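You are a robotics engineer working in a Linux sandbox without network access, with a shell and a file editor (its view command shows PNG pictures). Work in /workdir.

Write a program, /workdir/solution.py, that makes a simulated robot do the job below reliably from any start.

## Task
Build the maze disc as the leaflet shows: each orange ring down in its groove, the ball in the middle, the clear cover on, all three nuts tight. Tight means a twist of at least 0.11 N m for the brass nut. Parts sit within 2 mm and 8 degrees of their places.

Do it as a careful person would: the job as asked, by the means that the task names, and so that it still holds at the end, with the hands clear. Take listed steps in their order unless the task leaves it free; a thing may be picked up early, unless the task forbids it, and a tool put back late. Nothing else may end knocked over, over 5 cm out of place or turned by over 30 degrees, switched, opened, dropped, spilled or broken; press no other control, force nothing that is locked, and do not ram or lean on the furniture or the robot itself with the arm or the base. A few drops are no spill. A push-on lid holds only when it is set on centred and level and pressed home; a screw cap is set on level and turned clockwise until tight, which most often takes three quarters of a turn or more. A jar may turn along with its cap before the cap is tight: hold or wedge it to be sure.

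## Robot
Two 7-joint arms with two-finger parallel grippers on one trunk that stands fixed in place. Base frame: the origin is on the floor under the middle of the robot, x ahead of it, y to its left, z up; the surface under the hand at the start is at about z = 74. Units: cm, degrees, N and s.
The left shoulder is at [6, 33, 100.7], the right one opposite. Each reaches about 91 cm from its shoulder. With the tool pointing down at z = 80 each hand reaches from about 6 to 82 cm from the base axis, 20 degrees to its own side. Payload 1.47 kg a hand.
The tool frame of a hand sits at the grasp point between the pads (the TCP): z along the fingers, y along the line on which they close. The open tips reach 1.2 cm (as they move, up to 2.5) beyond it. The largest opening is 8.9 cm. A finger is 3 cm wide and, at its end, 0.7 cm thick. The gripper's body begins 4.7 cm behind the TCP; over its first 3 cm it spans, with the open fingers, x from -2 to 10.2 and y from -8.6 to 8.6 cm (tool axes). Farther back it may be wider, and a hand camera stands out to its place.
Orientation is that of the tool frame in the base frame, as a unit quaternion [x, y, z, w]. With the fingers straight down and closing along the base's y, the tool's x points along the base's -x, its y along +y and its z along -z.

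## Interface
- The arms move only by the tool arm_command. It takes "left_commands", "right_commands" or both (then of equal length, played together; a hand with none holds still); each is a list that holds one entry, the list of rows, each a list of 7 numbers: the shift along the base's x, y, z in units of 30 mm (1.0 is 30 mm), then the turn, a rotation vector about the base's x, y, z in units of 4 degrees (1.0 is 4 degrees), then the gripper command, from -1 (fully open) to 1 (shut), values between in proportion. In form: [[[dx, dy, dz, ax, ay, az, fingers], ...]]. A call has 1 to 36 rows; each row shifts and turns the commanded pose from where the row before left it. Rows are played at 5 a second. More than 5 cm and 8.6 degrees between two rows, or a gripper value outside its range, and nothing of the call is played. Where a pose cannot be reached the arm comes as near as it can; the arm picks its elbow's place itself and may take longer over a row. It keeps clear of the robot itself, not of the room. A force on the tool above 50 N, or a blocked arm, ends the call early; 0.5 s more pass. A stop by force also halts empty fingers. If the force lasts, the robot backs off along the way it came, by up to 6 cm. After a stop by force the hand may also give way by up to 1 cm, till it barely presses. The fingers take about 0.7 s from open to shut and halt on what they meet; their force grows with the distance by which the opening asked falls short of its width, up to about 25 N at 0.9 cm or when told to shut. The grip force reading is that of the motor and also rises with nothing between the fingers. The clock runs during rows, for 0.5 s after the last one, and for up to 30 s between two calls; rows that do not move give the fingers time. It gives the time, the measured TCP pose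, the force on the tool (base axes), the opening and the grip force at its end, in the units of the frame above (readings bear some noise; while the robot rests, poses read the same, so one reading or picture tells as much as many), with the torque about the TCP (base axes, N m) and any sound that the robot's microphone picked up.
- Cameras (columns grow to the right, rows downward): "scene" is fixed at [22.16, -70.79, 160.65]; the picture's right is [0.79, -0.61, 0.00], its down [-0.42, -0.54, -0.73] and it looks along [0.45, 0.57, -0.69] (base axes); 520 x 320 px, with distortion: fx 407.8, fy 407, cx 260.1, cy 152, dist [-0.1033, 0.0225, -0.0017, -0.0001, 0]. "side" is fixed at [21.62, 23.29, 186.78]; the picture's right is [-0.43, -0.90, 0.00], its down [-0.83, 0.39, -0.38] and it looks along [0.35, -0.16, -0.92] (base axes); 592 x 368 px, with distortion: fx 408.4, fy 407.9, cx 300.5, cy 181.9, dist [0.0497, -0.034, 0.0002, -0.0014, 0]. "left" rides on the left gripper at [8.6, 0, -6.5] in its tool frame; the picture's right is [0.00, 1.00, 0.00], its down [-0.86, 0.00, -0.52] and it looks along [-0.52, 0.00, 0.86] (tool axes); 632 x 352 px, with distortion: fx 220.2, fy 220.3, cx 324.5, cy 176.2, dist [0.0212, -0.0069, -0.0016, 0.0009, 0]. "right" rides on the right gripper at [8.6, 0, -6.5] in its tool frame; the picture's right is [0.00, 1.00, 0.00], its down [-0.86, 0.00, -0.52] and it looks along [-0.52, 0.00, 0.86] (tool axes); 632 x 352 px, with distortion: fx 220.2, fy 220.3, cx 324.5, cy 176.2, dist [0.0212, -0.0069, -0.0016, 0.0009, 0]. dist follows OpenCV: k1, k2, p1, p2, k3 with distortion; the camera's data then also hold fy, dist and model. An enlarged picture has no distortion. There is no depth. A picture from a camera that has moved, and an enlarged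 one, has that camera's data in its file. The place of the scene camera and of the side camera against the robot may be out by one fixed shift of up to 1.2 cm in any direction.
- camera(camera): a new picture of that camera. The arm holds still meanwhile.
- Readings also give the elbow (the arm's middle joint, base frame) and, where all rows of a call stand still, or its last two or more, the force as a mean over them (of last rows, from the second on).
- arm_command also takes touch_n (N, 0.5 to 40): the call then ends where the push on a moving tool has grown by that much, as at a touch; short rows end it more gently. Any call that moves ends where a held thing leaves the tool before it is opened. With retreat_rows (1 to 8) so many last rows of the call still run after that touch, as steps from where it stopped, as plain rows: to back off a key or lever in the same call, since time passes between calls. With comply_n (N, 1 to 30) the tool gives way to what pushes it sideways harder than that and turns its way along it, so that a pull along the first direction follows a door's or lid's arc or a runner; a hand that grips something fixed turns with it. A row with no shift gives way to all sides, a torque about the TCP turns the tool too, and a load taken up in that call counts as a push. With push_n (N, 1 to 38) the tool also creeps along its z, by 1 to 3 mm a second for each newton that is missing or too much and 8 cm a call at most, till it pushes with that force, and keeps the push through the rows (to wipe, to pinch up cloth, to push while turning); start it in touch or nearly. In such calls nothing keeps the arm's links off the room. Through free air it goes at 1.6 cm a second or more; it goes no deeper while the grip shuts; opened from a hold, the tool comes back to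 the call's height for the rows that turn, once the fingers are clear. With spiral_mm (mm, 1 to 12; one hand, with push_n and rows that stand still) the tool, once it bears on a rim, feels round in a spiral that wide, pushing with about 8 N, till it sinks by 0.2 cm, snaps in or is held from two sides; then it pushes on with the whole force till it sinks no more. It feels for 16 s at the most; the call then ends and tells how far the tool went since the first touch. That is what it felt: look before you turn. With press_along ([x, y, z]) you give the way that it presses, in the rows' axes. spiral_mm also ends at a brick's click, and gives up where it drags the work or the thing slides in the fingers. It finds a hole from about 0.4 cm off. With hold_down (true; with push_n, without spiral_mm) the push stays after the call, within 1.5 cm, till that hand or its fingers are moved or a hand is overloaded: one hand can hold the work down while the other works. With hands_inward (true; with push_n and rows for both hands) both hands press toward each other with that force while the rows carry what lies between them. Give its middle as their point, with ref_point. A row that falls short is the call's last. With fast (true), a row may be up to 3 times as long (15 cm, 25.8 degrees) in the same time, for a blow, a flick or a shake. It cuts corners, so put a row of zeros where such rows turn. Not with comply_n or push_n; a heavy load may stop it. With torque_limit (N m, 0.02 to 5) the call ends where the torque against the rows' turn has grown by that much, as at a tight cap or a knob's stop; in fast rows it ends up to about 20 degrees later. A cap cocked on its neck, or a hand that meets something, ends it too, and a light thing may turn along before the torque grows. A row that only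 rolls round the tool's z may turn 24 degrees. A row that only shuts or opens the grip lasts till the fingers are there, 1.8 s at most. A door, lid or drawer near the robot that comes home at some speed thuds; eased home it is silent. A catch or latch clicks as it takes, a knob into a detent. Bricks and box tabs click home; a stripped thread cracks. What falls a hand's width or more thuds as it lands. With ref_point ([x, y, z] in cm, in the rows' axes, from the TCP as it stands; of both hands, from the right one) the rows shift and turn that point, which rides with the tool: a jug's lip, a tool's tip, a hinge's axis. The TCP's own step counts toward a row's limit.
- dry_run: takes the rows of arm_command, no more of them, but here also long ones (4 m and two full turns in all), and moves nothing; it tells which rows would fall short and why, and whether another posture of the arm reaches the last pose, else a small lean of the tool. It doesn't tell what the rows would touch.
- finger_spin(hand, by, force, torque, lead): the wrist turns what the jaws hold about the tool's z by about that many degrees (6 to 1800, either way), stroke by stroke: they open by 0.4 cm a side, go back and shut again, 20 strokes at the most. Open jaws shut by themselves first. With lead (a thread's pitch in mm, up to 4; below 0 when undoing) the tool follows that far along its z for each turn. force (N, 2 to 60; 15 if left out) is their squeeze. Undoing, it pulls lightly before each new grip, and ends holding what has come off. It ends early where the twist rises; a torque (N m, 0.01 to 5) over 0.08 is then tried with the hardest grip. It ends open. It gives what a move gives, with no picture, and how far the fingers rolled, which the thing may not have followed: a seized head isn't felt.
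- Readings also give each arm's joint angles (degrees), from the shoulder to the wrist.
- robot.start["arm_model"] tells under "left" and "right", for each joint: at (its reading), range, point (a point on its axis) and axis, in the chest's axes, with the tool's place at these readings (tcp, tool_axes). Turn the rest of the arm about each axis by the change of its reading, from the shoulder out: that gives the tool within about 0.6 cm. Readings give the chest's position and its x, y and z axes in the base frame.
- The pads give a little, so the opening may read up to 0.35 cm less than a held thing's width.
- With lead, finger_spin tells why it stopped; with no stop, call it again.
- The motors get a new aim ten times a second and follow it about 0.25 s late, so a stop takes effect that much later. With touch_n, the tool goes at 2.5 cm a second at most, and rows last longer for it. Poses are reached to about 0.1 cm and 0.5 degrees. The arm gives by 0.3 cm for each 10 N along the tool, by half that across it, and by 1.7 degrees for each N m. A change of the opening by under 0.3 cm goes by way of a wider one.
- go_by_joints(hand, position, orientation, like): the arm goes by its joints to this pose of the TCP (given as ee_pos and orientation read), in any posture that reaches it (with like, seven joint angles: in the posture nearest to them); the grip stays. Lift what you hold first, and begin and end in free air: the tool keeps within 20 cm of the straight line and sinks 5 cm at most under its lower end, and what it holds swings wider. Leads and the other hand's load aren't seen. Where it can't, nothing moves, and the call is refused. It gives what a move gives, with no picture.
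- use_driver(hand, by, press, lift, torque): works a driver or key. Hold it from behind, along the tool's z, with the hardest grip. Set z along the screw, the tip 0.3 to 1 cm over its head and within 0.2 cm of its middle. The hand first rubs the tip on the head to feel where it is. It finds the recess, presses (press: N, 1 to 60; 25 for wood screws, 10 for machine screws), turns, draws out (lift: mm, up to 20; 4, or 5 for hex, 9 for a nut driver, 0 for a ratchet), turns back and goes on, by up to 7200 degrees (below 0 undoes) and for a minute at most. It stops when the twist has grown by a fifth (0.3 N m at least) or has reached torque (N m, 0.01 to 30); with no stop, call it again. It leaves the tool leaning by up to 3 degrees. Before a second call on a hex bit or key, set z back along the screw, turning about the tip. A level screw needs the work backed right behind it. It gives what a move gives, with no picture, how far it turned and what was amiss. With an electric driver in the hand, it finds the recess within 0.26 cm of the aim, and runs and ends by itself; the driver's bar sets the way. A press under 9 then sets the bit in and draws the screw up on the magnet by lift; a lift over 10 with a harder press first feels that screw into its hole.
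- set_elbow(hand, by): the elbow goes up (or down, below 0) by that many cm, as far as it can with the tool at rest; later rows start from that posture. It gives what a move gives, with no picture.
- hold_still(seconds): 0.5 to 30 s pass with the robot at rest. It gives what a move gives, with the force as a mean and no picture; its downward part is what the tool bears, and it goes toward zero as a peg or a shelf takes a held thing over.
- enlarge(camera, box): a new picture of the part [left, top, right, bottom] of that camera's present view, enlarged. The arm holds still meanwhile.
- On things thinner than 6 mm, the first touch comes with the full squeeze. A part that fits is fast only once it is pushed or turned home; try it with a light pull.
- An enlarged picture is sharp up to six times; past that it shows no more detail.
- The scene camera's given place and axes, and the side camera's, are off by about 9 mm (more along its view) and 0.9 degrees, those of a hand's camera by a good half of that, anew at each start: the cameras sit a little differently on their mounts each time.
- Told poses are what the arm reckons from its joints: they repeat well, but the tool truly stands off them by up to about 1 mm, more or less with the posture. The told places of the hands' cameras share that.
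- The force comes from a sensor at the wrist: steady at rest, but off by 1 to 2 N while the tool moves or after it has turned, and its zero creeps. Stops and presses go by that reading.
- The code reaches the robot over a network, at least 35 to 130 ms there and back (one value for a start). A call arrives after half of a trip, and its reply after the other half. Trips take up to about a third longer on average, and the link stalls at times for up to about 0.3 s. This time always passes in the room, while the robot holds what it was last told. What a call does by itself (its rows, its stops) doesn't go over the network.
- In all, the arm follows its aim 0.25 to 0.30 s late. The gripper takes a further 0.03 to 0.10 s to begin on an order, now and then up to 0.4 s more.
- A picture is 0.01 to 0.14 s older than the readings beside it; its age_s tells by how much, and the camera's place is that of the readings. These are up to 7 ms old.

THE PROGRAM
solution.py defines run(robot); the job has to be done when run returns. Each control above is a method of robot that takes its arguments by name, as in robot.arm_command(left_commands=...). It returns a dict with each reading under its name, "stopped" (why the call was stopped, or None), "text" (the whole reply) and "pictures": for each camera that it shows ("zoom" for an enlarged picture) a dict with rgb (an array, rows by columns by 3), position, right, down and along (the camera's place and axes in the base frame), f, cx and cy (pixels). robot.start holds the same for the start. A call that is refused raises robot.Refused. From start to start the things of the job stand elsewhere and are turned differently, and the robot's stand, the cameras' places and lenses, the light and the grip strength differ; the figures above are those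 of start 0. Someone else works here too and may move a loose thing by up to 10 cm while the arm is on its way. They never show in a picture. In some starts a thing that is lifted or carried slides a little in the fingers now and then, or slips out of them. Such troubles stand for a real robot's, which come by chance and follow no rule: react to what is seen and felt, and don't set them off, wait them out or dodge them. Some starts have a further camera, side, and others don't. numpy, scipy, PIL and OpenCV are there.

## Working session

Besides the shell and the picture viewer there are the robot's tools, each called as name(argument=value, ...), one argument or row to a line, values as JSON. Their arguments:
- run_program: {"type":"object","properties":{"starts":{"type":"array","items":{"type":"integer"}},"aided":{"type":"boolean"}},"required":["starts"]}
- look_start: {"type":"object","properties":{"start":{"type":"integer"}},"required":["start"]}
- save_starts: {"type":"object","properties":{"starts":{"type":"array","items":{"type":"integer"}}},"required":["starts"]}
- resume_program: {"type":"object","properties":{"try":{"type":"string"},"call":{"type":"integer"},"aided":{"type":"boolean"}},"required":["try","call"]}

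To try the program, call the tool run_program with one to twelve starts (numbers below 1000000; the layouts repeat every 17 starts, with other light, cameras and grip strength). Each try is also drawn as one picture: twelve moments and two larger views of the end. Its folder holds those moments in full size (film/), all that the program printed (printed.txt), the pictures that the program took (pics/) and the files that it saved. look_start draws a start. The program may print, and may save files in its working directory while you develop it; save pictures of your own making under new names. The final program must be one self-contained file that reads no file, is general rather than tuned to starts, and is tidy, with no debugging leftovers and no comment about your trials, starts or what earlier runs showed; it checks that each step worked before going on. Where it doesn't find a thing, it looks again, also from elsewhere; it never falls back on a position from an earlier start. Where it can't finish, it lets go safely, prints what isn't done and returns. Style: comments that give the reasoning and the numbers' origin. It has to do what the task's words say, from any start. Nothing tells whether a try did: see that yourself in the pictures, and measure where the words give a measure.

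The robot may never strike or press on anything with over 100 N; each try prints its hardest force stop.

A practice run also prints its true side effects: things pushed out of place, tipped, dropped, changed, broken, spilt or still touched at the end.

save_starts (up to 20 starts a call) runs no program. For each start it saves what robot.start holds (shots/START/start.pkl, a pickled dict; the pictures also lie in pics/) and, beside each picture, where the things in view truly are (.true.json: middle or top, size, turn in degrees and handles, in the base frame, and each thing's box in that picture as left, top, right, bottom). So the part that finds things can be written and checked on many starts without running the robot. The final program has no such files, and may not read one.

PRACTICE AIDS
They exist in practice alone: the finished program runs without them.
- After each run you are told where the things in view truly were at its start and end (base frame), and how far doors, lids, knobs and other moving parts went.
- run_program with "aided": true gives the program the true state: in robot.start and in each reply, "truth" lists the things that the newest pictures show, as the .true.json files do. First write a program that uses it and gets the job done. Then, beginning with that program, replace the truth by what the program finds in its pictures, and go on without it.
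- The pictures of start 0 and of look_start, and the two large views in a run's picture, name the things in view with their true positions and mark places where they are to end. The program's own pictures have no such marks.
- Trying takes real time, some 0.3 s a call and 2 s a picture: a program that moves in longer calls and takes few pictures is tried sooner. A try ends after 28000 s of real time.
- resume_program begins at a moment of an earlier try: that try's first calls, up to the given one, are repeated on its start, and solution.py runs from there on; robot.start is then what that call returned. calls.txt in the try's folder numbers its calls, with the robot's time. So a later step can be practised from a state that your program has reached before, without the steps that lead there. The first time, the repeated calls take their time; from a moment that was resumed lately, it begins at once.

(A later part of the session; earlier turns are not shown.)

run_program(
  starts=[118,119,120,121,122,123,124,125,126,127,128,129],
  aided=false,
)

```text
start 118: the program ran to its end; ended at 1539 s after 835 calls; force stops 0; side effects: none; picture: runs/044_start118/film.png
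truly, at the start (base frame, cm): smallest maze ring middle [59.2, -32.7, 74.9], turned -58.0 degrees; small maze ring middle [84.4, 44.9, 74.9], turned 95.0 degrees; large maze ring middle [59.2, -16.1, 74.9], turned -55.0 degrees; largest maze ring middle [38.1, -5.1, 74.9], turned 33.0 degrees; steel ball middle [67.4, -2.3, 74.6], turned -68.0 degrees; clear cover middle [52.6, 42.0, 76.1], turned 85.0 degrees; brass nut middle [76.4, 3.8, 74.7], turned 32.0 degrees; brass nut middle [67.3, 42.5, 74.7], turned 169.0 degrees; brass nut middle [73.1, 29.8, 74.7], turned -156.0 degrees; lamp module middle [56.0, 70.0, 76.1], turned -90.0 degrees; tower pole middle [55.0, 80.0, 76.9], turned -90.0 degrees; lamp module middle [67.0, 69.0, 76.1], turned -90.0 degrees; tower lid middle [67.0, 79.5, 74.8], turned -90.0 degrees; cover rest middle [56.1, 41.1, 74.6], turned -81.0 degrees
truly, at the end (base frame, cm): smallest maze ring middle [60.0, 11.8, 76.0], turned -91.0 degrees; small maze ring middle [60.5, 11.8, 76.0], turned -90.0 degrees; large maze ring middle [60.5, 12.3, 76.0], turned -91.0 degrees; largest maze ring middle [60.6, 12.0, 76.0], turned -91.0 degrees; steel ball middle [60.6, 11.9, 75.9], turned -38.0 degrees; clear cover middle [60.5, 12.1, 77.9], turned 29.0 degrees; brass nut middle [55.7, 3.9, 78.0], turned 23.0 degrees; brass nut middle [70.0, 11.9, 78.0], turned 101.0 degrees; brass nut middle [55.9, 20.2, 78.0], turned 165.0 degrees; lamp module middle [56.0, 70.0, 76.1], turned -90.0 degrees; lamp module middle [67.0, 69.0, 76.1], turned -90.0 degrees; cover rest middle [56.1, 41.1, 74.6], turned -81.0 degrees; tower lid middle [67.0, 79.5, 74.8], turned -90.0 degrees
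The maze disc is built and its nuts are tight.

start 119: the program ran to its end; ended at 1671 s after 876 calls; force stops 0; side effects: none; picture: runs/044_start119/film.png
truly, at the start (base frame, cm): smallest maze ring middle [38.8, -2.4, 74.9], turned 154.0 degrees; small maze ring middle [73.7, 38.8, 74.9], turned -110.0 degrees; large maze ring middle [72.8, -37.9, 74.9], turned -28.0 degrees; largest maze ring middle [52.2, -23.5, 74.9], turned -21.0 degrees; steel ball middle [76.3, -21.2, 74.6], turned 94.0 degrees; clear cover middle [50.4, 28.2, 76.1], turned -4.0 degrees; brass nut middle [76.6, 27.7, 74.7], turned 146.0 degrees; brass nut middle [66.0, 14.9, 74.7], turned 161.0 degrees; brass nut middle [73.5, 9.0, 74.7], turned 151.0 degrees; cover rest middle [55.0, 27.0, 74.6], turned -91.0 degrees; maze dish middle [60.5, 2.0, 76.4], turned -90.0 degrees; ball holder middle [73.5, -14.0, 74.6], turned -90.0 degrees
truly, at the end (base frame, cm): smallest maze ring middle [60.0, 1.9, 76.0], turned -89.0 degrees; small maze ring middle [60.5, 1.9, 76.0], turned -91.0 degrees; large maze ring middle [60.5, 2.5, 76.0], turned -90.0 degrees; largest maze ring middle [60.6, 2.1, 76.0], turned -91.0 degrees; clear cover middle [60.5, 2.0, 77.9], turned 29.0 degrees; brass nut middle [55.9, 10.3, 78.0], turned 138.0 degrees; brass nut middle [69.9, 2.0, 78.0], turned 60.0 degrees; brass nut middle [55.7, -6.1, 78.0], turned 81.0 degrees; tower pole middle [55.0, 70.0, 76.9], turned -90.0 degrees; lamp module middle [56.0, 60.0, 76.1], turned -90.0 degrees; lamp module middle [67.0, 59.0, 76.1], turned -90.0 degrees; tower lid middle [67.0, 69.5, 74.8], turned -90.0 degrees
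Trying again: the fingers were stopped short of the largest ring.
The maze disc is built and its nuts are tight.

start 120: the program ran to its end; ended at 1739 s after 915 calls; force stops 0; side effects: none; picture: runs/044_start120/film.png
truly, at the start (base frame, cm): smallest maze ring middle [55.3, -42.2, 74.9], turned -139.0 degrees; small maze ring middle [72.0, 31.0, 74.9], turned -57.0 degrees; large maze ring middle [83.4, -28.1, 74.9], turned 177.0 degrees; largest maze ring middle [51.5, -19.7, 74.9], turned 89.0 degrees; steel ball middle [69.3, -18.2, 74.6], turned -160.0 degrees; clear cover middle [52.0, 28.1, 76.1], turned 100.0 degrees; brass nut middle [47.2, -2.1, 74.7], turned -66.0 degrees; brass nut middle [85.7, 31.7, 74.7], turned -101.0 degrees; brass nut middle [73.1, 45.7, 74.7], turned 92.0 degrees; cover rest middle [56.4, 26.4, 74.6], turned -101.0 degrees; maze dish middle [60.5, 2.0, 76.4], turned -90.0 degrees
truly, at the end (base frame, cm): smallest maze ring middle [60.0, 1.9, 76.0], turned -89.0 degrees; small maze ring middle [60.5, 1.9, 76.0], turned -91.0 degrees; large maze ring middle [60.5, 2.4, 76.0], turned -90.0 degrees; largest maze ring middle [60.6, 2.0, 76.0], turned -90.0 degrees; steel ball middle [60.5, 2.0, 75.9], turned -71.0 degrees; clear cover middle [60.4, 2.2, 77.9], turned 30.0 degrees; brass nut middle [69.9, 2.0, 78.0], turned -165.0 degrees; brass nut middle [55.8, 10.2, 78.0], turned -60.0 degrees; brass nut middle [55.7, -6.1, 78.0], turned -8.0 degrees; lamp module middle [56.0, 60.0, 76.1], turned -90.0 degrees
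Trying again: the right hand did not get to its aim (stopped in row 15 (right hand): the held thing left the tool; the commanded pose is now the measured one).
Trying again: the left hand did not get to its aim (stopped in row 8 (left hand): the held thing left the tool; the commanded pose is now the measured one).
The maze disc is built and its nuts are tight.

start 121: the program ran to its end; ended at 1930 s after 1047 calls; force stops 0; side effects: none; picture: runs/044_start121/film.png
truly, at the start (base frame, cm): smallest maze ring middle [72.4, -11.7, 74.9], turned 87.0 degrees; small maze ring middle [84.2, 63.3, 74.9], turned -116.0 degrees; large maze ring middle [76.2, -23.7, 74.9], turned -75.0 degrees; largest maze ring middle [46.5, -6.6, 74.9], turned 129.0 degrees; steel ball middle [45.5, 13.0, 74.6], turned 35.0 degrees; clear cover middle [54.3, 44.3, 76.1], turned 161.0 degrees; brass nut middle [71.9, 48.4, 74.7], turned -61.0 degrees; brass nut middle [72.8, 62.1, 74.7], turned 83.0 degrees; brass nut middle [70.9, 37.8, 74.7], turned -164.0 degrees; maze dish middle [60.5, 17.0, 76.4], turned -90.0 degrees; ball holder middle [73.5, 1.0, 74.6], turned -90.0 degrees; cover rest middle [55.8, 45.8, 74.6], turned -99.0 degrees
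truly, at the end (base frame, cm): smallest maze ring middle [60.0, 16.8, 76.0], turned -90.0 degrees; small maze ring middle [60.5, 16.9, 76.0], turned -91.0 degrees; large maze ring middle [60.5, 17.3, 76.0], turned -90.0 degrees; largest maze ring middle [60.6, 17.0, 76.0], turned -91.0 degrees; steel ball middle [60.5, 16.8, 75.9], turned -54.0 degrees; clear cover middle [60.5, 16.9, 77.9], turned 150.0 degrees; brass nut middle [55.8, 25.2, 78.0], turned 174.0 degrees; brass nut middle [70.0, 16.9, 78.0], turned -15.0 degrees; brass nut middle [55.7, 8.8, 78.0], turned 94.0 degrees; lamp module middle [56.0, 75.0, 76.1], turned -90.0 degrees; tower pole middle [55.0, 85.0, 76.9], turned -90.0 degrees; cover rest middle [55.8, 45.8, 74.6], turned -99.0 degrees; lamp module middle [67.0, 74.0, 76.1], turned -90.0 degrees; tower lid middle [67.0, 84.5, 74.8], turned -90.0 degrees; peg carrier middle [40.5, -100.0, 78.5], turned -90.0 degrees; pallet plate middle [55.5, -100.0, 76.7], turned -90.0 degrees
Trying again: the right hand did not get to its aim (stopped in row 19 (right hand): the held thing left the tool; the commanded pose is now the measured one).
Trying again: the ball is not in the middle.
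Trying again: the ball is not in the middle.
Trying again: the nut 1 has slid in the fingers.
The maze disc is built and its nuts are tight.

start 122: the program ran to its end; ended at 1712 s after 884 calls; force stops 0; side effects: none; picture: runs/044_start122/film.png
truly, at the start (base frame, cm): smallest maze ring middle [42.7, -33.7, 74.9], turned 126.0 degrees; small maze ring middle [71.7, 29.0, 74.9], turned -77.0 degrees; large maze ring middle [68.0, -39.3, 74.9], turned 98.0 degrees; largest maze ring middle [43.9, -19.2, 74.9], turned -78.0 degrees; steel ball middle [74.3, -4.5, 74.6], turned -175.0 degrees; clear cover middle [45.9, 31.3, 75.9], turned -68.0 degrees; brass nut middle [74.7, 41.4, 74.7], turned -150.0 degrees; brass nut middle [86.5, 30.3, 74.7], turned 128.0 degrees; brass nut middle [66.5, 17.5, 74.7], turned 125.0 degrees; tower pole middle [55.0, 70.0, 76.9], turned -90.0 degrees; lamp module middle [56.0, 60.0, 76.1], turned -90.0 degrees; lamp module middle [67.0, 59.0, 76.1], turned -90.0 degrees; tower lid middle [67.0, 69.5, 74.8], turned -90.0 degrees; maze dish middle [60.5, 2.0, 76.4], turned -90.0 degrees
truly, at the end (base frame, cm): smallest maze ring middle [60.1, 1.8, 76.0], turned -90.0 degrees; small maze ring middle [60.6, 1.9, 76.0], turned -90.0 degrees; large maze ring middle [60.5, 2.4, 76.0], turned -91.0 degrees; largest maze ring middle [60.7, 2.0, 76.0], turned -91.0 degrees; steel ball middle [60.6, 2.0, 75.9], turned 154.0 degrees; clear cover middle [60.6, 2.1, 77.9], turned -91.0 degrees; brass nut middle [70.0, 2.0, 78.0], turned 109.0 degrees; brass nut middle [55.8, 10.2, 78.0], turned 124.0 degrees; brass nut middle [55.7, -6.1, 78.0], turned 28.0 degrees; tower pole middle [55.0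, 70.0, 76.9], turned -90.0 degrees; lamp module middle [56.0, 60.0, 76.1], turned -90.0 degrees; lamp module middle [67.0, 59.0, 76.1], turned -90.0 degrees; tower lid middle [67.0, 69.5, 74.8], turned -90.0 degrees
The maze disc is built and its nuts are tight.

start 123: the program ran to its end; ended at 1750 s after 901 calls; force stops 0; side effects: none; picture: runs/044_start123/film.png
truly, at the start (base frame, cm): smallest maze ring middle [65.2, -31.5, 74.9], turned -142.0 degrees; small maze ring middle [89.2, 35.3, 74.9], turned -16.0 degrees; large maze ring middle [85.2, -29.0, 74.9], turned 136.0 degrees; largest maze ring middle [49.3, -28.8, 74.9], turned -62.0 degrees; clear cover middle [47.7, 24.4, 76.0], turned 1.0 degrees; brass nut middle [64.7, 16.8, 74.7], turned -70.0 degrees; brass nut middle [70.5, 20.2, 74.7], turned -43.0 degrees; brass nut middle [62.8, 35.9, 74.7], turned -88.0 degrees; tower pole middle [55.0, 70.0, 76.9], turned -90.0 degrees; lamp module middle [56.0, 60.0, 76.1], turned -90.0 degrees; lamp module middle [67.0, 59.0, 76.1], turned -90.0 degrees; tower lid middle [67.0, 69.5, 74.8], turned -90.0 degrees; maze dish middle [60.5, 2.0, 76.4], turned -90.0 degrees; ball holder middle [73.5, -14.0, 74.6], turned -90.0 degrees
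truly, at the end (base frame, cm): smallest maze ring middle [60.0, 1.9, 76.0], turned -90.0 degrees; small maze ring middle [60.5, 1.9, 76.0], turned -92.0 degrees; large maze ring middle [60.5, 2.4, 76.0], turned -91.0 degrees; largest maze ring middle [60.6, 2.0, 76.0], turned -91.0 degrees; steel ball middle [60.6, 2.0, 75.9], turned 179.0 degrees; clear cover middle [60.4, 2.1, 77.9], turned 29.0 degrees; brass nut middle [69.9, 1.9, 78.0], turned 99.0 degrees; brass nut middle [55.6, -6.0, 78.0], turned -82.0 degrees; brass nut middle [55.9, 10.3, 78.0], turned -156.0 degrees; tower pole middle [55.0, 70.0, 76.9], turned -90.0 degrees; lamp module middle [56.0, 60.0, 76.1], turned -90.0 degrees; lamp module middle [67.0, 59.0, 76.1], turned -90.0 degrees; tower lid middle [67.0, 69.5, 74.8], turned -90.0 degrees
The maze disc is built and its nuts are tight.

start 124: the program ran to its end; ended at 1623 s after 849 calls; force stops 0; side effects: none; picture: runs/044_start124/film.png
truly, at the start (base frame, cm): smallest maze ring middle [54.4, -19.5, 74.9], turned -78.0 degrees; small maze ring middle [83.2, 46.4, 74.9], turned 179.0 degrees; large maze ring middle [70.2, -26.4, 74.9], turned -82.0 degrees; largest maze ring middle [43.3, -7.2, 74.9], turned -90.0 degrees; steel ball middle [73.9, 16.4, 74.6], turned 1.0 degrees; clear cover middle [46.4, 39.2, 75.8], turned 49.0 degrees; brass nut middle [71.2, 27.6, 74.7], turned -13.0 degrees; brass nut middle [72.2, 35.6, 74.7], turned -33.0 degrees; brass nut middle [67.8, 41.5, 74.7], turned -38.0 degrees; maze dish middle [60.5, 12.0, 76.4], turned -90.0 degrees; cover rest middle [56.1, 39.8, 74.6], turned -82.0 degrees; ball holder middle [73.5, -4.0, 74.6], turned -90.0 degrees
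truly, at the end (base frame, cm): smallest maze ring middle [60.0, 11.9, 76.0], turned -91.0 degrees; small maze ring middle [60.5, 11.9, 76.0], turned -91.0 degrees; large maze ring middle [60.5, 12.4, 76.0], turned -90.0 degrees; largest maze ring middle [60.6, 12.0, 76.0], turned -90.0 degrees; steel ball middle [60.5, 12.1, 75.9], turned -60.0 degrees; clear cover middle [60.4, 12.0, 77.9], turned 29.0 degrees; brass nut middle [55.7, 3.9, 78.0], turned -13.0 degrees; brass nut middle [69.9, 11.9, 78.0], turned -79.0 degrees; brass nut middle [55.8, 20.2, 78.0], turned -104.0 degrees; lamp module middle [56.0, 70.0, 76.1], turned -90.0 degrees; tower pole middle [55.0, 80.0, 76.9], turned -90.0 degrees; lamp module middle [67.0, 69.0, 76.1], turned -90.0 degrees; cover rest middle [56.1, 39.8, 74.6], turned -82.0 degrees; tower lid middle [67.0, 79.5, 74.8], turned -90.0 degrees
Trying again: the fingers did not close on the largest ring.
The maze disc is built and its nuts are tight.

start 125: the program ran to its end; ended at 1605 s after 867 calls; force stops 0; side effects: none; picture: runs/044_start125/film.png
truly, at the start (base frame, cm): smallest maze ring middle [55.4, -28.6, 74.9], turned 71.0 degrees; small maze ring middle [85.8, 57.8, 74.9], turned -109.0 degrees; large maze ring middle [73.5, -18.6, 74.9], turned -1.0 degrees; largest maze ring middle [43.7, -9.1, 74.9], turned 168.0 degrees; steel ball middle [55.5, -1.0, 74.6], turned 166.0 degrees; clear cover middle [50.5, 36.6, 75.8], turned -92.0 degrees; brass nut middle [75.5, 30.8, 74.7], turned -119.0 degrees; brass nut middle [70.5, 40.6, 74.7], turned 5.0 degrees; brass nut middle [80.6, 35.7, 74.7], turned -62.0 degrees; lamp module middle [56.0, 70.0, 76.1], turned -90.0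 degrees; maze dish middle [60.5, 12.0, 76.4], turned -90.0 degrees; tower pole middle [55.0, 80.0, 76.9], turned -90.0 degrees; ball holder middle [73.5, -4.0, 74.6], turned -90.0 degrees; lamp module middle [67.0, 69.0, 76.1], turned -90.0 degrees
truly, at the end (base frame, cm): smallest maze ring middle [60.0, 11.8, 76.0], turned -90.0 degrees; small maze ring middle [60.5, 11.9, 76.0], turned -90.0 degrees; large maze ring middle [60.5, 12.4, 76.0], turned -90.0 degrees; largest maze ring middle [60.6, 12.0, 76.0], turned -90.0 degrees; steel ball middle [60.5, 12.1, 75.9], turned -104.0 degrees; clear cover middle [60.5, 12.0, 77.9], turned -90.0 degrees; brass nut middle [55.8, 3.8, 78.0], turned 145.0 degrees; brass nut middle [55.7, 20.2, 78.0], turned -60.0 degrees; brass nut middle [69.9, 12.0, 78.0], turned -148.0 degrees; lamp module middle [56.0, 70.0, 76.1], turned -90.0 degrees; lamp module middle [67.0, 69.0, 76.1], turned -90.0 degrees; tower lid middle [67.0, 79.5, 74.8], turned -90.0 degrees
The maze disc is built and its nuts are tight.

start 126: the program ran to its end; ended at 1666 s after 934 calls; force stops 0; side effects: none; picture: runs/044_start126/film.png
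truly, at the start (base frame, cm): smallest maze ring middle [42.4, -28.7, 74.9], turned 6.0 degrees; small maze ring middle [84.1, 58.2, 74.9], turned -87.0 degrees; large maze ring middle [80.0, -24.3, 74.9], turned -95.0 degrees; largest maze ring middle [49.5, -11.7, 74.9], turned 141.0 degrees; clear cover middle [48.3, 42.7, 76.1], turned 139.0 degrees; brass nut middle [45.6, 9.3, 74.7], turned -38.0 degrees; brass nut middle [75.0, 37.9, 74.7], turned -144.0 degrees; brass nut middle [67.4, 37.0, 74.7], turned 104.0 degrees; maze dish middle [60.5, 12.0, 76.4], turned -90.0 degrees; cover rest middle [52.8, 35.2, 74.6], turned -99.0 degrees
truly, at the end (base frame, cm): smallest maze ring middle [60.0, 11.9, 76.0], turned -91.0 degrees; small maze ring middle [60.5, 11.9, 76.0], turned -90.0 degrees; large maze ring middle [60.5, 12.4, 76.0], turned -90.0 degrees; largest maze ring middle [60.6, 12.0, 76.0], turned -90.0 degrees; clear cover middle [60.3, 11.9, 77.9], turned 150.0 degrees; brass nut middle [69.9, 12.0, 78.0], turned -78.0 degrees; brass nut middle [55.8, 20.2, 78.0], turned 175.0 degrees; brass nut middle [55.8, 3.8, 78.0], turned 44.0 degrees; lamp module middle [56.0, 70.0, 76.1], turned -90.0 degrees; tower pole middle [55.0, 80.0, 76.9], turned -90.0 degrees; lamp module middle [67.0, 69.0, 76.1], turned -90.0 degrees; tower lid middle [67.0, 79.5, 74.8], turned -90.0 degrees; cover rest middle [52.8, 35.2, 74.6], turned -99.0 degrees
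Trying again: the right hand did not get to its aim (stopped in row 13 (right hand): the held thing left the tool; the commanded pose is now the measured one).
Trying again: the left hand did not get to its aim (stopped in row 8 (left hand): the held thing left the tool; the commanded pose is now the measured one).
Trying again: the nut 3 has slid in the fingers.
The maze disc is built and its nuts are tight.

start 127: the program ran to its end; ended at 1612 s after 853 calls; force stops 0; side effects: none; picture: runs/044_start127/film.png
truly, at the start (base frame, cm): smallest maze ring middle [60.3, -30.2, 74.9], turned -53.0 degrees; small maze ring middle [74.4, 47.8, 74.9], turned 94.0 degrees; large maze ring middle [84.0, -25.2, 74.9], turned -157.0 degrees; largest maze ring middle [56.3, -11.2, 74.9], turned -74.0 degrees; steel ball middle [68.2, -9.3, 74.6], turned -169.0 degrees; clear cover middle [54.4, 42.8, 76.1], turned 21.0 degrees; brass nut middle [70.6, 36.5, 74.7], turned -110.0 degrees; brass nut middle [83.0, 50.0, 74.7], turned -147.0 degrees; brass nut middle [76.1, 37.7, 74.7], turned -153.0 degrees; cover rest middle [56.4, 45.1, 74.6], turned -64.0 degrees; lamp module middle [61.0, 75.0, 76.1], turned -90.0 degrees
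truly, at the end (base frame, cm): smallest maze ring middle [65.1, 16.9, 76.0], turned -89.0 degrees; small maze ring middle [65.6, 16.9, 76.0], turned -90.0 degrees; large maze ring middle [65.5, 17.5, 76.0], turned -90.0 degrees; largest maze ring middle [65.7, 17.1, 76.0], turned -90.0 degrees; steel ball middle [65.5, 17.2, 75.9], turned -139.0 degrees; clear cover middle [65.5, 17.1, 77.9], turned 30.0 degrees; brass nut middle [75.0, 17.0, 78.0], turned -166.0 degrees; brass nut middle [60.8, 8.9, 78.0], turned 177.0 degrees; brass nut middle [60.8, 25.2, 78.0], turned 112.0 degrees; lamp module middle [61.0, 75.0, 76.1], turned -90.0 degrees; cover rest middle [56.4, 45.1, 74.6], turned -64.0 degrees; tower pole middle [60.0, 85.0, 76.9], turned -90.0 degrees; lamp module middle [72.0, 74.0, 76.1], turned -90.0 degrees; peg carrier middle [45.5, -100.0, 78.5], turned -90.0 degrees
Trying again: the fingers were stopped short of the large ring.
The maze disc is built and its nuts are tight.

start 128: the program ran to its end; ended at 1655 s after 868 calls; force stops 0; side effects: none; picture: runs/044_start128/film.png
truly, at the start (base frame, cm): smallest maze ring middle [54.2, -32.8, 74.9], turned -61.0 degrees; small maze ring middle [73.9, 52.1, 74.9], turned -117.0 degrees; large maze ring middle [75.6, -23.3, 74.9], turned -89.0 degrees; largest maze ring middle [50.7, -13.3, 74.9], turned -63.0 degrees; steel ball middle [55.1, -25.9, 74.6], turned -139.0 degrees; clear cover middle [44.3, 37.7, 76.1], turned 8.0 degrees; brass nut middle [63.4, 26.3, 74.7], turned -69.0 degrees; brass nut middle [44.9, 12.2, 74.7], turned -64.0 degrees; brass nut middle [76.7, 38.0, 74.7], turned 109.0 degrees; maze dish middle [60.5, 12.0, 76.4], turned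 -90.0 degrees; cover rest middle [48.9, 37.3, 74.6], turned -89.0 degrees; ball holder middle [73.5, -4.0, 74.6], turned -90.0 degrees
truly, at the end (base frame, cm): smallest maze ring middle [60.1, 11.9, 76.0], turned -88.0 degrees; small maze ring middle [60.6, 11.9, 76.0], turned -89.0 degrees; large maze ring middle [60.6, 12.4, 76.0], turned -90.0 degrees; largest maze ring middle [60.7, 12.0, 76.0], turned -90.0 degrees; steel ball middle [60.5, 12.1, 75.9], turned -110.0 degrees; clear cover middle [60.5, 12.1, 77.9], turned 31.0 degrees; brass nut middle [55.8, 20.2, 78.0], turned -163.0 degrees; brass nut middle [70.0, 12.1, 78.0], turned -104.0 degrees; brass nut middle [55.8, 3.8, 78.0], turned 27.0 degrees; lamp module middle [56.0, 70.0, 76.1], turned -90.0 degrees; tower pole middle [55.0, 80.0, 76.9], turned -90.0 degrees; lamp module middle [67.0, 69.0, 76.1], turned -90.0 degrees; cover rest middle [48.9, 37.3, 74.6], turned -89.0 degrees; tower lid middle [67.0, 79.5, 74.8], turned -90.0 degrees
Trying again: the right hand did not get to its aim (stopped in row 13 (right hand): the held thing left the tool; the commanded pose is now the measured one).
Trying again: the right hand did not get to its aim (stopped in row 13 (right hand): the held thing left the tool; the commanded pose is now the measured one).
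The small ring is not down in its groove.
Trying again: the left hand did not get to its aim (stopped in row 15 (left hand): the held thing left the tool; the commanded pose is now the measured one).
The maze disc is built and its nuts are tight.

start 129: the program ran to its end; ended at 1727 s after 906 calls; force stops 0; side effects: none; picture: runs/044_start129/film.png
truly, at the start (base frame, cm): smallest maze ring middle [70.1, -35.2, 74.9], turned 165.0 degrees; small maze ring middle [79.2, 47.1, 74.9], turned 25.0 degrees; large maze ring middle [56.2, -42.0, 74.9], turned -117.0 degrees; largest maze ring middle [58.6, -20.7, 74.9], turned -55.0 degrees; steel ball middle [74.2, -24.2, 74.6], turned 126.0 degrees; clear cover middle [55.8, 28.7, 76.1], turned 105.0 degrees; brass nut middle [75.4, 31.9, 74.7], turned -153.0 degrees; brass nut middle [72.3, 16.2, 74.7], turned -54.0 degrees; brass nut middle [43.6, 11.1, 74.7], turned -20.0 degrees; maze dish middle [60.5, 2.0, 76.4], turned -90.0 degrees; cover rest middle [60.6, 23.9, 74.6], turned -94.0 degrees; ball holder middle [73.5, -14.0, 74.6], turned -90.0 degrees
truly, at the end (base frame, cm): smallest maze ring middle [60.1, 1.9, 76.0], turned -88.0 degrees; small maze ring middle [60.6, 1.9, 76.0], turned -89.0 degrees; large maze ring middle [60.6, 2.4, 76.0], turned -90.0 degrees; largest maze ring middle [60.6, 2.1, 76.0], turned -90.0 degrees; steel ball middle [60.6, 2.1, 75.9], turned 95.0 degrees; clear cover middle [60.4, 1.9, 77.9], turned 150.0 degrees; brass nut middle [55.9, 10.3, 78.0], turned 171.0 degrees; brass nut middle [55.7, -6.1, 78.0], turned -93.0 degrees; brass nut middle [70.0, 2.0, 78.0], turned -29.0 degrees; tower pole middle [55.0, 70.0, 76.9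], turned -90.0 degrees; lamp module middle [56.0, 60.0, 76.1], turned -90.0 degrees; lamp module middle [67.0, 59.0, 76.1], turned -90.0 degrees; tower lid middle [67.0, 69.5, 74.8], turned -90.0 degrees
Trying again: the left hand did not get to its aim (stopped in row 9 (left hand): the held thing left the tool; the commanded pose is now the measured one).
Trying again: the fingers did not close on the smallest ring.
Trying again: the right hand did not get to its aim (stopped in row 9 (right hand): the held thing left the tool; the commanded pose is now the measured one).
The maze disc is built and its nuts are tight.
```

```bash
cd /workdir && ls runs/044_start121 && ls runs/044_start121/film | head -20 && ls runs/044_start121/pics | tail -12 && cat dev/b5.py && cat dev/x_obs.py
```

```text
calls.txt
film
film.png
pics
printed.txt
solution.py
00_0s.png
01_61s.png
02_100s.png
03_188s.png
04_305s.png
05_481s.png
06_664s.png
07_914s.png
08_1130s.png
09_1391s.png
10_1627s.png
11_1930s.png
717_zoom.json
717_zoom.png
723_zoom.json
723_zoom.png
725_zoom.json
725_zoom.png
918_zoom.json
918_zoom.png
924_zoom.json
924_zoom.png
926_zoom.json
926_zoom.png
import sys
from h import *
res={}
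for d in sorted(glob.glob(f'/workdir/runs/{sys.argv[1]}_start*')):
    r=Run(os.path.basename(d)); dish=r.dish; c=dish.p+0.4*UP
    W=re.findall(r'^W (\d+) (\w+) ',r.log,re.M); M=re.findall(r'METHOD (\w)',r.log) or ['-']*3
    if not W: continue
    prev=None; out=[]; last=None
    for k,(n,lab) in enumerate(W):
        v=r.V(int(n))
        pose,sh=fit_pose(lambda view,pose,reach: RINGS[2].edges(view,pose,reach,lowest=1.7),[v],dish@RINGS[2].seats[0],ON_TABLE/10,(.16,.16,.12,.08))
        L=cv2.GaussianBlur(v.brightness(),(0,0),1.0); L=cv2.morphologyEx(L,cv2.MORPH_TOPHAT,np.ones((13,13)))
        u=v.project(c) if last is None else v.project(last); yy,xx=np.indices(L.shape); m=np.hypot(xx-u[0],yy-u[1])<(25 if last is None else 9)
        top=(L*m).max(); L=np.maximum(L*m-0.5*top,0); px=np.array([(L*xx).sum(),(L*yy).sum()])/L.sum()
        last=v.on_plane([px],c[2]+.4)[0]; rel=(last-pose.p)[:2]*10
        if prev is not None: out.append(f'{M[k-1]} {rel-prev}'); res.setdefault(M[k-1],[]).append(rel-prev)
        else: first=rel
        prev=rel
    print(r.start,'drop',re.findall(r'    ball \[([^\]]*)\]',r.log),*out,'total',rel-first,int(top))
for m,x in res.items(): print(m,len(x),np.mean(x,0),np.std(x,0))


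def _observe(self,label):
    o=next(a for a in self.arms if a is not self.builder); o.set_fingers(FULL_OPENING,wait=False); c=self.bench.dish.p+0.4*UP
    if 'pose' not in _W: _W['pose']=o.facing(c,30,25,14)
    self.travel(o,_W['pose']); o.settle(_W['pose']); n=self.link.robot._n+1
    o.lens.told=o.pose@Pose(CAMERA_AT,CAMERA_AXES); o.lens.set_mount(o.mount); u,v=o.lens.project(c).round().astype(int).tolist()
    self.link.robot.enlarge(camera=o.side,box=[u-52,v-29,u+52,v+29])
    print('W',n,label,self.link.readings['clock'],self.builder.pose.p.tolist())
_W={}
def _after(name):
    f=getattr(Job,name)
    def g(self,part):
        f(self,part); _observe(self,part.name.replace(' ',''))
    setattr(Job,name,g)
_after('set_cover'); _after('screw_on')
```

View /workdir/runs/044_start126/film.png

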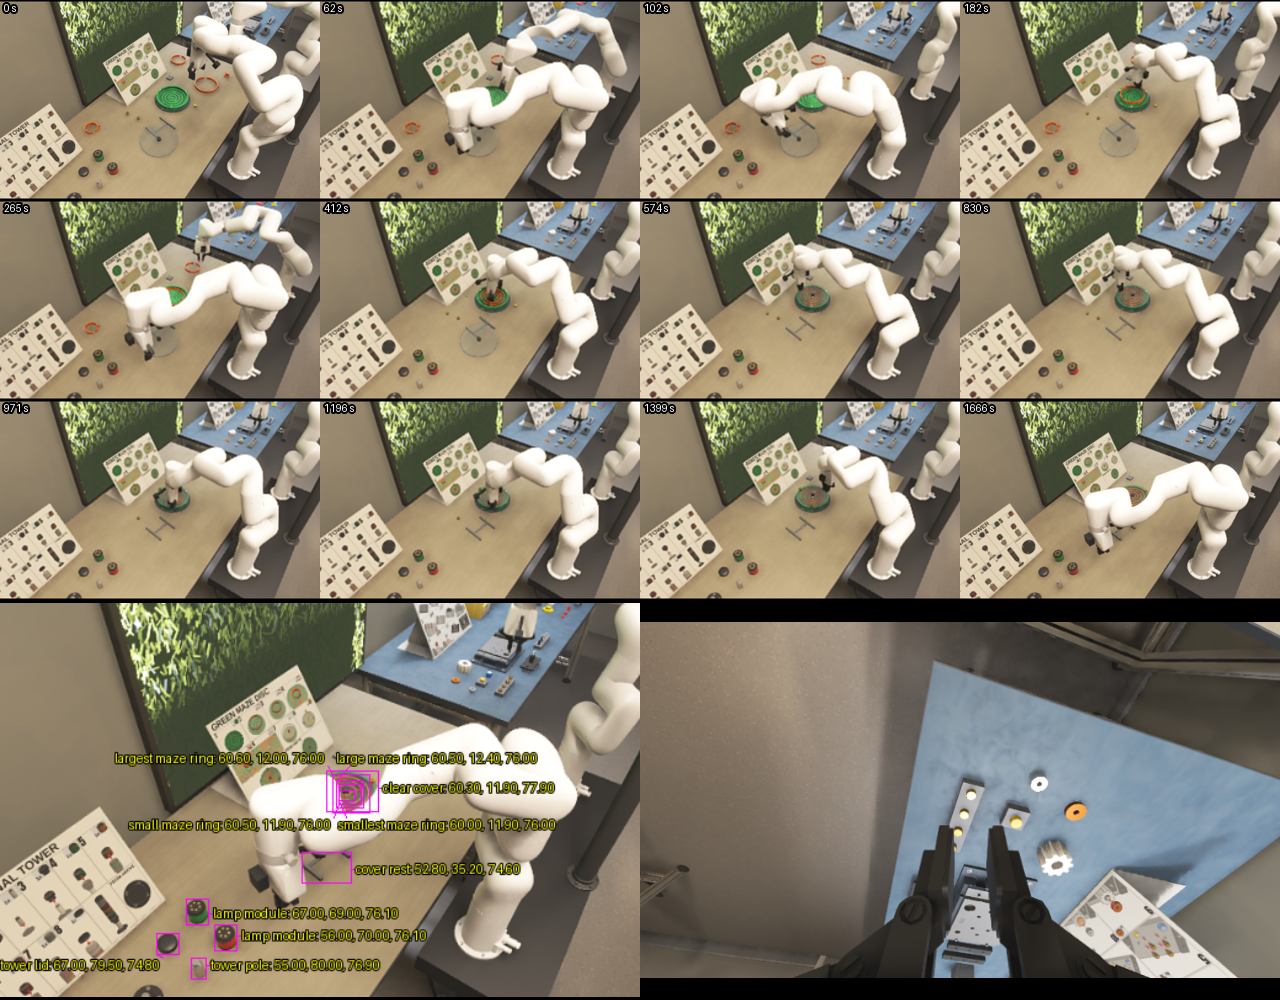

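```bash
cd /workdir && cat dev/rp.py | head -40; cat runs/044_start121/pics/717_zoom.json | head -40 | tr -d '\n ' ; echo; python3 dev/b5.py 039 2>&1 | tail -20 || true; cd dev; python3 b5.py 039 | cut -c1-200
```

```text
import pickle,glob,cv2,numpy as np,sys,json,re,os
sys.path.insert(0,'/workdir'); from mont import mont
np.set_printoptions(precision=2,suppress=True,linewidth=170)
def records(d):
    d='/workdir/runs/'+d; out=[]
    files=[f for f in sorted(glob.glob(d+'/pics/*.png'),key=lambda f:int(os.path.basename(f).split('_')[0])) if not os.path.basename(f).startswith('000_')]
    with open(d+'/rec.pkl','rb') as f:
        while True:
            try: name,kw,r=pickle.load(f)
            except Exception: break
            for k,p in r.get('pictures',{}).items():
                if name=='start': p['rgb']=cv2.imdecode(p['rgb'],1)
                else: p['file']=files.pop(0)
            out.append((name,kw,r))
    return out
def pic(r):
    p=dict(list(r['pictures'].values())[0]); p['rgb']=cv2.imread(p['file'])[...,::-1].copy(); return p
class Refused(Exception): pass
class End(BaseException): pass
class Replay:
    Refused=Refused
    def __init__(s,d): s.R=records(d); s.start=s.R[0][2]; s.i=0
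    def __getattr__(s,name):
        def call(**kw):
            s.i+=1
            if s.i>=len(s.R): raise End('end of record')
            n,k,r=s.R[s.i]
            if n!=name: raise End(f'call {s.i}: recorded {n}, asked {name}')
            if r.get('pictures'): r=dict(r,pictures={list(r['pictures'])[0]:pic(r)})
            return r
        return call
def views(d):
    import core
    m=pickle.load(open(f'/workdir/runs/{d}/cal.pkl','rb')); out=[]
    for n,k,r in records(d)[1:]:
        if r.get('pictures'):
            v=core.View(pic(r),m[0] if k['camera']=='left' else m[1],8.89); v.side=k['camera']; v.kind=n; out.append(v)
    return out,core.Pose.level(m[2],m[3])
def truth(s):
    sys.path.insert(0,'/workdir'); import tr
{"position":[78.07,54.61,89.95],"right":[0.7048,-0.7094,0.0037],"down":[-0.6079,-0.6014,0.5183],"along":[-0.3655,-0.3675,-0.8552],"f":899.8,"cx":308.2,"cy":200.5,"age_s":0.025}
106 drop ['-0.9 -0.6  0. '] F [ 2.6  -1.17] B [ 0.56 -0.21] A [-0.18 -0.07] total [ 2.98 -1.45] 137
107 drop [' 0.6 -0.3  0. '] B [-0.25  0.2 ] A [-0.2   0.13] F [-0.7   0.63] total [-1.15  0.96] 126
108 drop ['-0.6 -0.   0. '] F [-0.37  0.68] B [ 0.3  -0.61] A [-0.45  0.24] total [-0.52  0.31] 137
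109 drop [' 0.3 -0.6  0. '] F [-0.25  0.38] B [ 0.18 -0.35] A [0.22 1.2 ] total [0.15 1.23] 111
110 drop ['-0.6  0.3  0. '] A [-1.54 -0.43] F [-0.53 -0.36] B [-0.17 -0.09] total [-2.24 -0.88] 15
111 drop ['0. 0. 0.'] F [-0.68 -0.4 ] B [-0.18 -0.3 ] A [-0.21 -0.15] total [-1.07 -0.85] 12
113 drop ['-0.9 -0.9  0. ', '-0.6 -0.6  0. '] A [ 0.38 -0.  ] F [-0.36 -0.05] B [0.08 0.16] total [0.09 0.1 ] 147
114 drop ['-0.3  0.3  0. '] B [-0.06  0.37] A [0.06 0.15] F [-0.05  0.05] total [-0.06  0.57] 69
115 drop ['0.3 0.  0. '] B [-0.31  0.52] A [-0.29  0.37] F [-0.64  0.36] total [-1.23  1.24] 15
116 drop ['0.  0.6 0. '] A [1.47 0.03] F [ 0.13 -0.37] B [-0.08  0.79] total [1.52 0.44] 19
117 drop ['-0.3  0.   0. '] B [-0.24  0.13] A [-0.23 -0.16] F [0.17 0.9 ] total [-0.31  0.87] 127
F 11 [-0.06  0.06] [0.89 0.58]
B 11 [-0.02  0.05] [0.26 0.4 ]
A 11 [-0.09  0.12] [0.68 0.4 ]
106 drop ['-0.9 -0.6  0. '] F [ 2.6  -1.17] B [ 0.56 -0.21] A [-0.18 -0.07] total [ 2.98 -1.45] 137
107 drop [' 0.6 -0.3  0. '] B [-0.25  0.2 ] A [-0.2   0.13] F [-0.7   0.63] total [-1.15  0.96] 126
108 drop ['-0.6 -0.   0. '] F [-0.37  0.68] B [ 0.3  -0.61] A [-0.45  0.24] total [-0.52  0.31] 137
109 drop [' 0.3 -0.6  0. '] F [-0.25  0.38] B [ 0.18 -0.35] A [0.22 1.2 ] total [0.15 1.23] 111
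110 drop ['-0.6  0.3  0. '] A [-1.54 -0.43] F [-0.53 -0.36] B [-0.17 -0.09] total [-2.24 -0.88] 15
111 drop ['0. 0. 0.'] F [-0.68 -0.4 ] B [-0.18 -0.3 ] A [-0.21 -0.15] total [-1.07 -0.85] 12
113 drop ['-0.9 -0.9  0. ', '-0.6 -0.6  0. '] A [ 0.38 -0.  ] F [-0.36 -0.05] B [0.08 0.16] total [0.09 0.1 ] 147
114 drop ['-0.3  0.3  0. '] B [-0.06  0.37] A [0.06 0.15] F [-0.05  0.05] total [-0.06  0.57] 69
115 drop ['0.3 0.  0. '] B [-0.31  0.52] A [-0.29  0.37] F [-0.64  0.36] total [-1.23  1.24] 15
116 drop ['0.  0.6 0. '] A [1.47 0.03] F [ 0.13 -0.37] B [-0.08  0.79] total [1.52 0.44] 19
117 drop ['-0.3  0.   0. '] B [-0.24  0.13] A [-0.23 -0.16] F [0.17 0.9 ] total [-0.31  0.87] 127
F 11 [-0.06  0.06] [0.89 0.58]
B 11 [-0.02  0.05] [0.26 0.4 ]
A 11 [-0.09  0.12] [0.68 0.4 ]
```

```bash
cd /workdir/dev && for f in x_both.py x_press.py x_var.py x_ball.py; do echo "== $f"; cut -c1-220 $f | head -45; done; ls ../runs | cut -d_ -f1 | uniq -c | tr '\n' ' '
```

```text
== x_both.py


def _observe(self,label):
    o=next(a for a in self.arms if a is not self.builder); o.set_fingers(FULL_OPENING,wait=False); c=self.bench.dish.p+0.4*UP
    if 'pose' not in _W: _W['pose']=o.facing(c,30,25,14)
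    self.travel(o,_W['pose']); o.settle(_W['pose']); n=self.link.robot._n+1
    o.lens.told=o.pose@Pose(CAMERA_AT,CAMERA_AXES); o.lens.set_mount(o.mount); u,v=o.lens.project(c).round().astype(int).tolist()
    self.link.robot.enlarge(camera=o.side,box=[u-52,v-29,u+52,v+29])
    print('W',n,label,self.link.readings['clock'],self.builder.pose.p.tolist())
_W={}
def _after(name):
    f=getattr(Job,name)
    def g(self,part):
        f(self,part); _observe(self,part.name.replace(' ',''))
    setattr(Job,name,g)
_after('set_cover'); _after('screw_on')
_rd=Job.run_down; _spin0=Job.spin
def _spin(self,by,torque):
    extra={'force':5} if _W.get('m')=='F' and by>0 else {}
    reply=self.link.call("finger_spin",hand=self.builder.side,by=by,lead=STUD_PITCH_MM*float(np.sign(by)),torque=torque,**extra)
    print("    spin",reply["stopped"],reply.get("fingers rolled"),self.builder.pose.p,self.builder.opening)
    return reply["stopped"] or ""
Job.spin=_spin
def _run_down(self,seat,grip):
    arm,hand=self.builder,seat@grip.hand
    if 'k' not in _W: _W['k']=int(abs(self.link.robot.start['left_ee_pos'][0])*100)
    _W['k']+=1; m=_W['m']='AFB'[_W['k']%3]; print('METHOD',m)
    if m=='B':
        z=arm.pose.p[2]; self.spin(360,TWIST_AIM); z-=0.08; arm.set_fingers(2.75,wait=False)
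        for _ in range(11):
            a=Pose.tool(hand.at_height(z).p,arm.yaw_for(hand.p,180+70*arm.sign)); z-=0.08*140/360
            b=Pose.tool(hand.at_height(z).p,arm.yaw_for(hand.p,180-70*arm.sign))
            arm.settle(a,within=0.06)
            for o in (2.4,2.05,1.7): arm.set_fingers(o,wait=False); arm.play(np.zeros((1,6)))
            f=arm.reading('grip_force'); arm.go(b)
            print('    stroke',arm.pose.p,arm.opening,f,arm.reading('wrist_torque'))
            for o in (2.05,2.4,2.75): arm.set_fingers(o,wait=False); arm.play(np.zeros((1,6)))
        arm.settle(hand.at_height(z),within=0.05)
    return _rd(self,seat,grip)
Job.run_down=_run_down
== x_press.py
def _build(self):
    b=self.bench; arm=self.builder; d=b.dish
    other=[a for a in self.arms if a is not arm][0]
    def look(label):
        arm.set_fingers(FULL_OPENING, wait=False)
        self.travel(arm, arm.facing(d.p, 19, 180, -25)); arm.settle(arm.facing(d.p, 19, 180, -25))
        v=arm.look_at(around(d.p,3,2))
        pocket=d.shifted(-POCKET_DEPTH*UP)
        m,s=b.ball.sight(v,pocket,0.5); m=v.on_plane(v.project(m),pocket.p[2]+.6)[0]
        ring,sh=fit_pose(RINGS[3].upper_edges,[v],d@RINGS[3].seats[0],np.array([.3,.3,.01,.02,.02,3]),(.16,.16,.12,.08))
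        print(label,self.link.readings['clock'],'ball',(m-d.p)[:2]*10,'ring',(ring.p-d.p)[:2]*10,'rel',(m-ring.p)[:2]*10,s,sh)
    look('start')
    for ang,force in ((180,3),(60,3),(180,15)):
        print(self.feel(d(9.5*radial(ang)+RIM_HEIGHT*UP),1.0))
        for _ in range(26): arm.play(np.zeros((36,6)),push_n=force)
        print(arm.reading('ft_force'))
        arm.go(b.over(arm.pose))
        look(f'pressed {ang} {force}')
Job.build=_build
== x_var.py
_rd=Job.run_down; _spin0=Job.spin
def _spin(self,by,torque):
    extra={'force':5} if _W.get('m')=='F' and by>0 else {}
    reply=self.link.call("finger_spin",hand=self.builder.side,by=by,lead=STUD_PITCH_MM*float(np.sign(by)),torque=torque,**extra)
    print("    spin",reply["stopped"],reply.get("fingers rolled"),self.builder.pose.p,self.builder.opening)
    return reply["stopped"] or ""
Job.spin=_spin
def _run_down(self,seat,grip):
    arm,hand=self.builder,seat@grip.hand
    if 'k' not in _W: _W['k']=int(abs(self.link.robot.start['left_ee_pos'][0])*100)
    _W['k']+=1; m=_W['m']='AFB'[_W['k']%3]; print('METHOD',m)
    if m=='B':
        z=arm.pose.p[2]; self.spin(360,TWIST_AIM); z-=0.08; arm.set_fingers(2.75,wait=False)
        for _ in range(11):
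            a=Pose.tool(hand.at_height(z).p,arm.yaw_for(hand.p,180+70*arm.sign)); z-=0.08*140/360
            b=Pose.tool(hand.at_height(z).p,arm.yaw_for(hand.p,180-70*arm.sign))
            arm.settle(a,within=0.06)
            for o in (2.4,2.05,1.7): arm.set_fingers(o,wait=False); arm.play(np.zeros((1,6)))
            f=arm.reading('grip_force'); arm.go(b)
            print('    stroke',arm.pose.p,arm.opening,f,arm.reading('wrist_torque'))
            for o in (2.05,2.4,2.75): arm.set_fingers(o,wait=False); arm.play(np.zeros((1,6)))
        arm.settle(hand.at_height(z),within=0.05)
    return _rd(self,seat,grip)
Job.run_down=_run_down
== x_ball.py
_W={'on':False,'job':None}
def _truth(r):
    T=r['truth']; T=T['things'] if isinstance(T,dict) else T
    return [(t['centre'][:2],t['yaw']) for t in T if t['name'] in('steel ball','maze dish')]
def _watch(label):
    job=_W['job']; o=job.arms[1]; c=job.bench.dish.p+0.4*UP; n=job.link.robot._n+1
    o.lens.told=o.pose@Pose(CAMERA_AT,CAMERA_AXES); o.lens.set_mount(o.mount); u,v=o.lens.project(c).round().astype(int).tolist()
    r=job.link.robot.enlarge(camera='right',box=[u-52,v-29,u+52,v+29]); L=job.link.readings
    print('W',n,label,L['clock'],L['left_ee_pos'],L['left_ft_force'],_truth(r))
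_call=Link.call
def _watched(self,control,**a):
    if control=='finger_spin': a={**a,**SPIN}
    r=_call(self,control,**a)
    if _W['on'] and control in('arm_command','finger_spin') and apart(np.array(r['left_ee_pos']),_W['job'].bench.dish.p)<12: _watch(control[:6])
    return r
Link.call=_watched
def _spin(self,sense):
    for _ in range(30):
        reply=self.link.call("finger_spin",hand='left',by=1800*sense,lead=STUD_PITCH_MM*sense,torque=0.17)
        if reply['stopped']: break
    print('spin',reply['stopped']); return reply['stopped'] or ''
Job.spin=_spin
_park=Hands.park
Hands.park=lambda self,arm: None if _W['on'] else _park(self,arm)
def _observe(self):
    o=self.arms[1]; _W['on']=False; o.set_fingers(FULL_OPENING,wait=False)
    self.travel(o,o.facing(self.bench.dish.p+0.4*UP,30,25,14)); _W['on']=True; _watch('post')
def _build(self):
    b=self.bench; _W['job']=self
    if not b.cover.fitted: self.fetch(b.cover); self.set_cover(b.cover)
    _observe(self)
    for k in ORDER:
        if k==2: _W['on']=False
        self.fetch(b.nuts[k]); self.screw_on(b.nuts[k]); print('FITTED',k)
        if k==2: _observe(self)
    _W['on']=False
Job.build=_build
      1 002       1 003       1 004       2 005      12 006       1 007       1 008       1 009       1 010      12 011      10 012      12 013       8 014       9 015       1 016       1 017       1 018       1 019       1 020       6 021       1 022       1 023       1 024      10 025       1 026       1 027       1 028       1 029       1 030       1 031       1 032       1 033      10 034       1 035       1 036       1 037       1 038      12 039       1 040       1 041       1 042       1 043      12 044 
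```

```bash
cd /workdir && cp solution.py dev/sol_final_044.py && cp -r src dev/src_044 && for r in 035 036 037 038 040 041; do d=$(ls -d runs/${r}_*); echo $d $(grep -c '^W ' $d/log.txt) $(grep -c stroke $d/log.txt); done; cat dev/b4.py; cat dev/rec.py
```

```text
runs/035_start99 0 0
runs/036_start99 0 0
runs/037_start99 42 0
runs/038_start99 4 0
runs/040_start112 0 0
runs/041_start112 0 0
from h import *
import sys
core.print=lambda *a:None
def glints(v,d):
    ring,sh=fit_pose(RINGS[3].upper_edges,[v],d@RINGS[3].seats[0],np.array([.3,.3,.01,.02,.02,3]),(.16,.16,.12,.08))
    c=ring.p.copy(); c[2]=d.p[2]+.85
    g=level_grid(c,1.0,.01,c[2]); im=v.sample(v.rgb.min(axis=2),g,0)
    th=cv2.morphologyEx(cv2.GaussianBlur(im,(0,0),2),cv2.MORPH_TOPHAT,cv2.getStructuringElement(cv2.MORPH_ELLIPSE,(31,31)))
    return np.maximum(th-15,0)*(apart(g,c)<.9)
def shift(a,b):
    s=cv2.matchTemplate(np.pad(b,40).astype(np.float32),a.astype(np.float32),cv2.TM_CCORR_NORMED)
    i=np.unravel_index(s.argmax(),s.shape); return (np.array(i)-40)*.1,s.max()
for name in sys.argv[1:]:
    r=Run(name); T=[(n,float(t)) for n,t in re.findall(r'PROBE (.*) (\S+)\n',r.log)]
    G=[[glints(r.V(i),r.dish) for i in [i for i in r.pics() if r.clock(i)<=t+.05][-2:]] for n,t in T]
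    out=[]
    for (n,t),a,b in zip(T[1:],G,G[1:]):
        s=[shift(x,y) for x,y in zip(a,b)]
        out.append(f"{n[:5]} "+' '.join(f"({v[0]:4.1f},{v[1]:4.1f})" if q>.8 else '     ?     ' for v,q in s))
    print(name[-2:],' | '.join(out))


# ======================= development wrapper (not part of the solution)
import pickle as _pk, time as _time
np.set_printoptions(precision=2, suppress=True, linewidth=160)
class _Rec:
    def __init__(s, robot):
        s._r = robot; s.start = robot.start; s.Refused = robot.Refused; s._n = 0
        s._f = open('rec.pkl', 'wb'); s._dump('start', {}, robot.start)
    def _dump(s, name, kw, r):
        r = dict(r)
        if 'pictures' in r:
            r['pictures'] = {k: {**p, 'rgb': cv2.imencode('.png', p['rgb'], [cv2.IMWRITE_PNG_COMPRESSION, 1])[1] if name == 'start' else None} for k, p in r['pictures'].items()}
        _pk.dump((name, kw, r), s._f); s._f.flush()
    def __getattr__(s, name):
        fn = getattr(s._r, name)
        def call(**kw):
            r = fn(**kw); s._n += 1; s._dump(name, kw, r); return r
        return call
_run = run
def run(robot):
    _run(_Rec(robot))
import builtins as _b
def print(*a):
    with open('log.txt','a') as f: _b.print(*a, file=f)
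```

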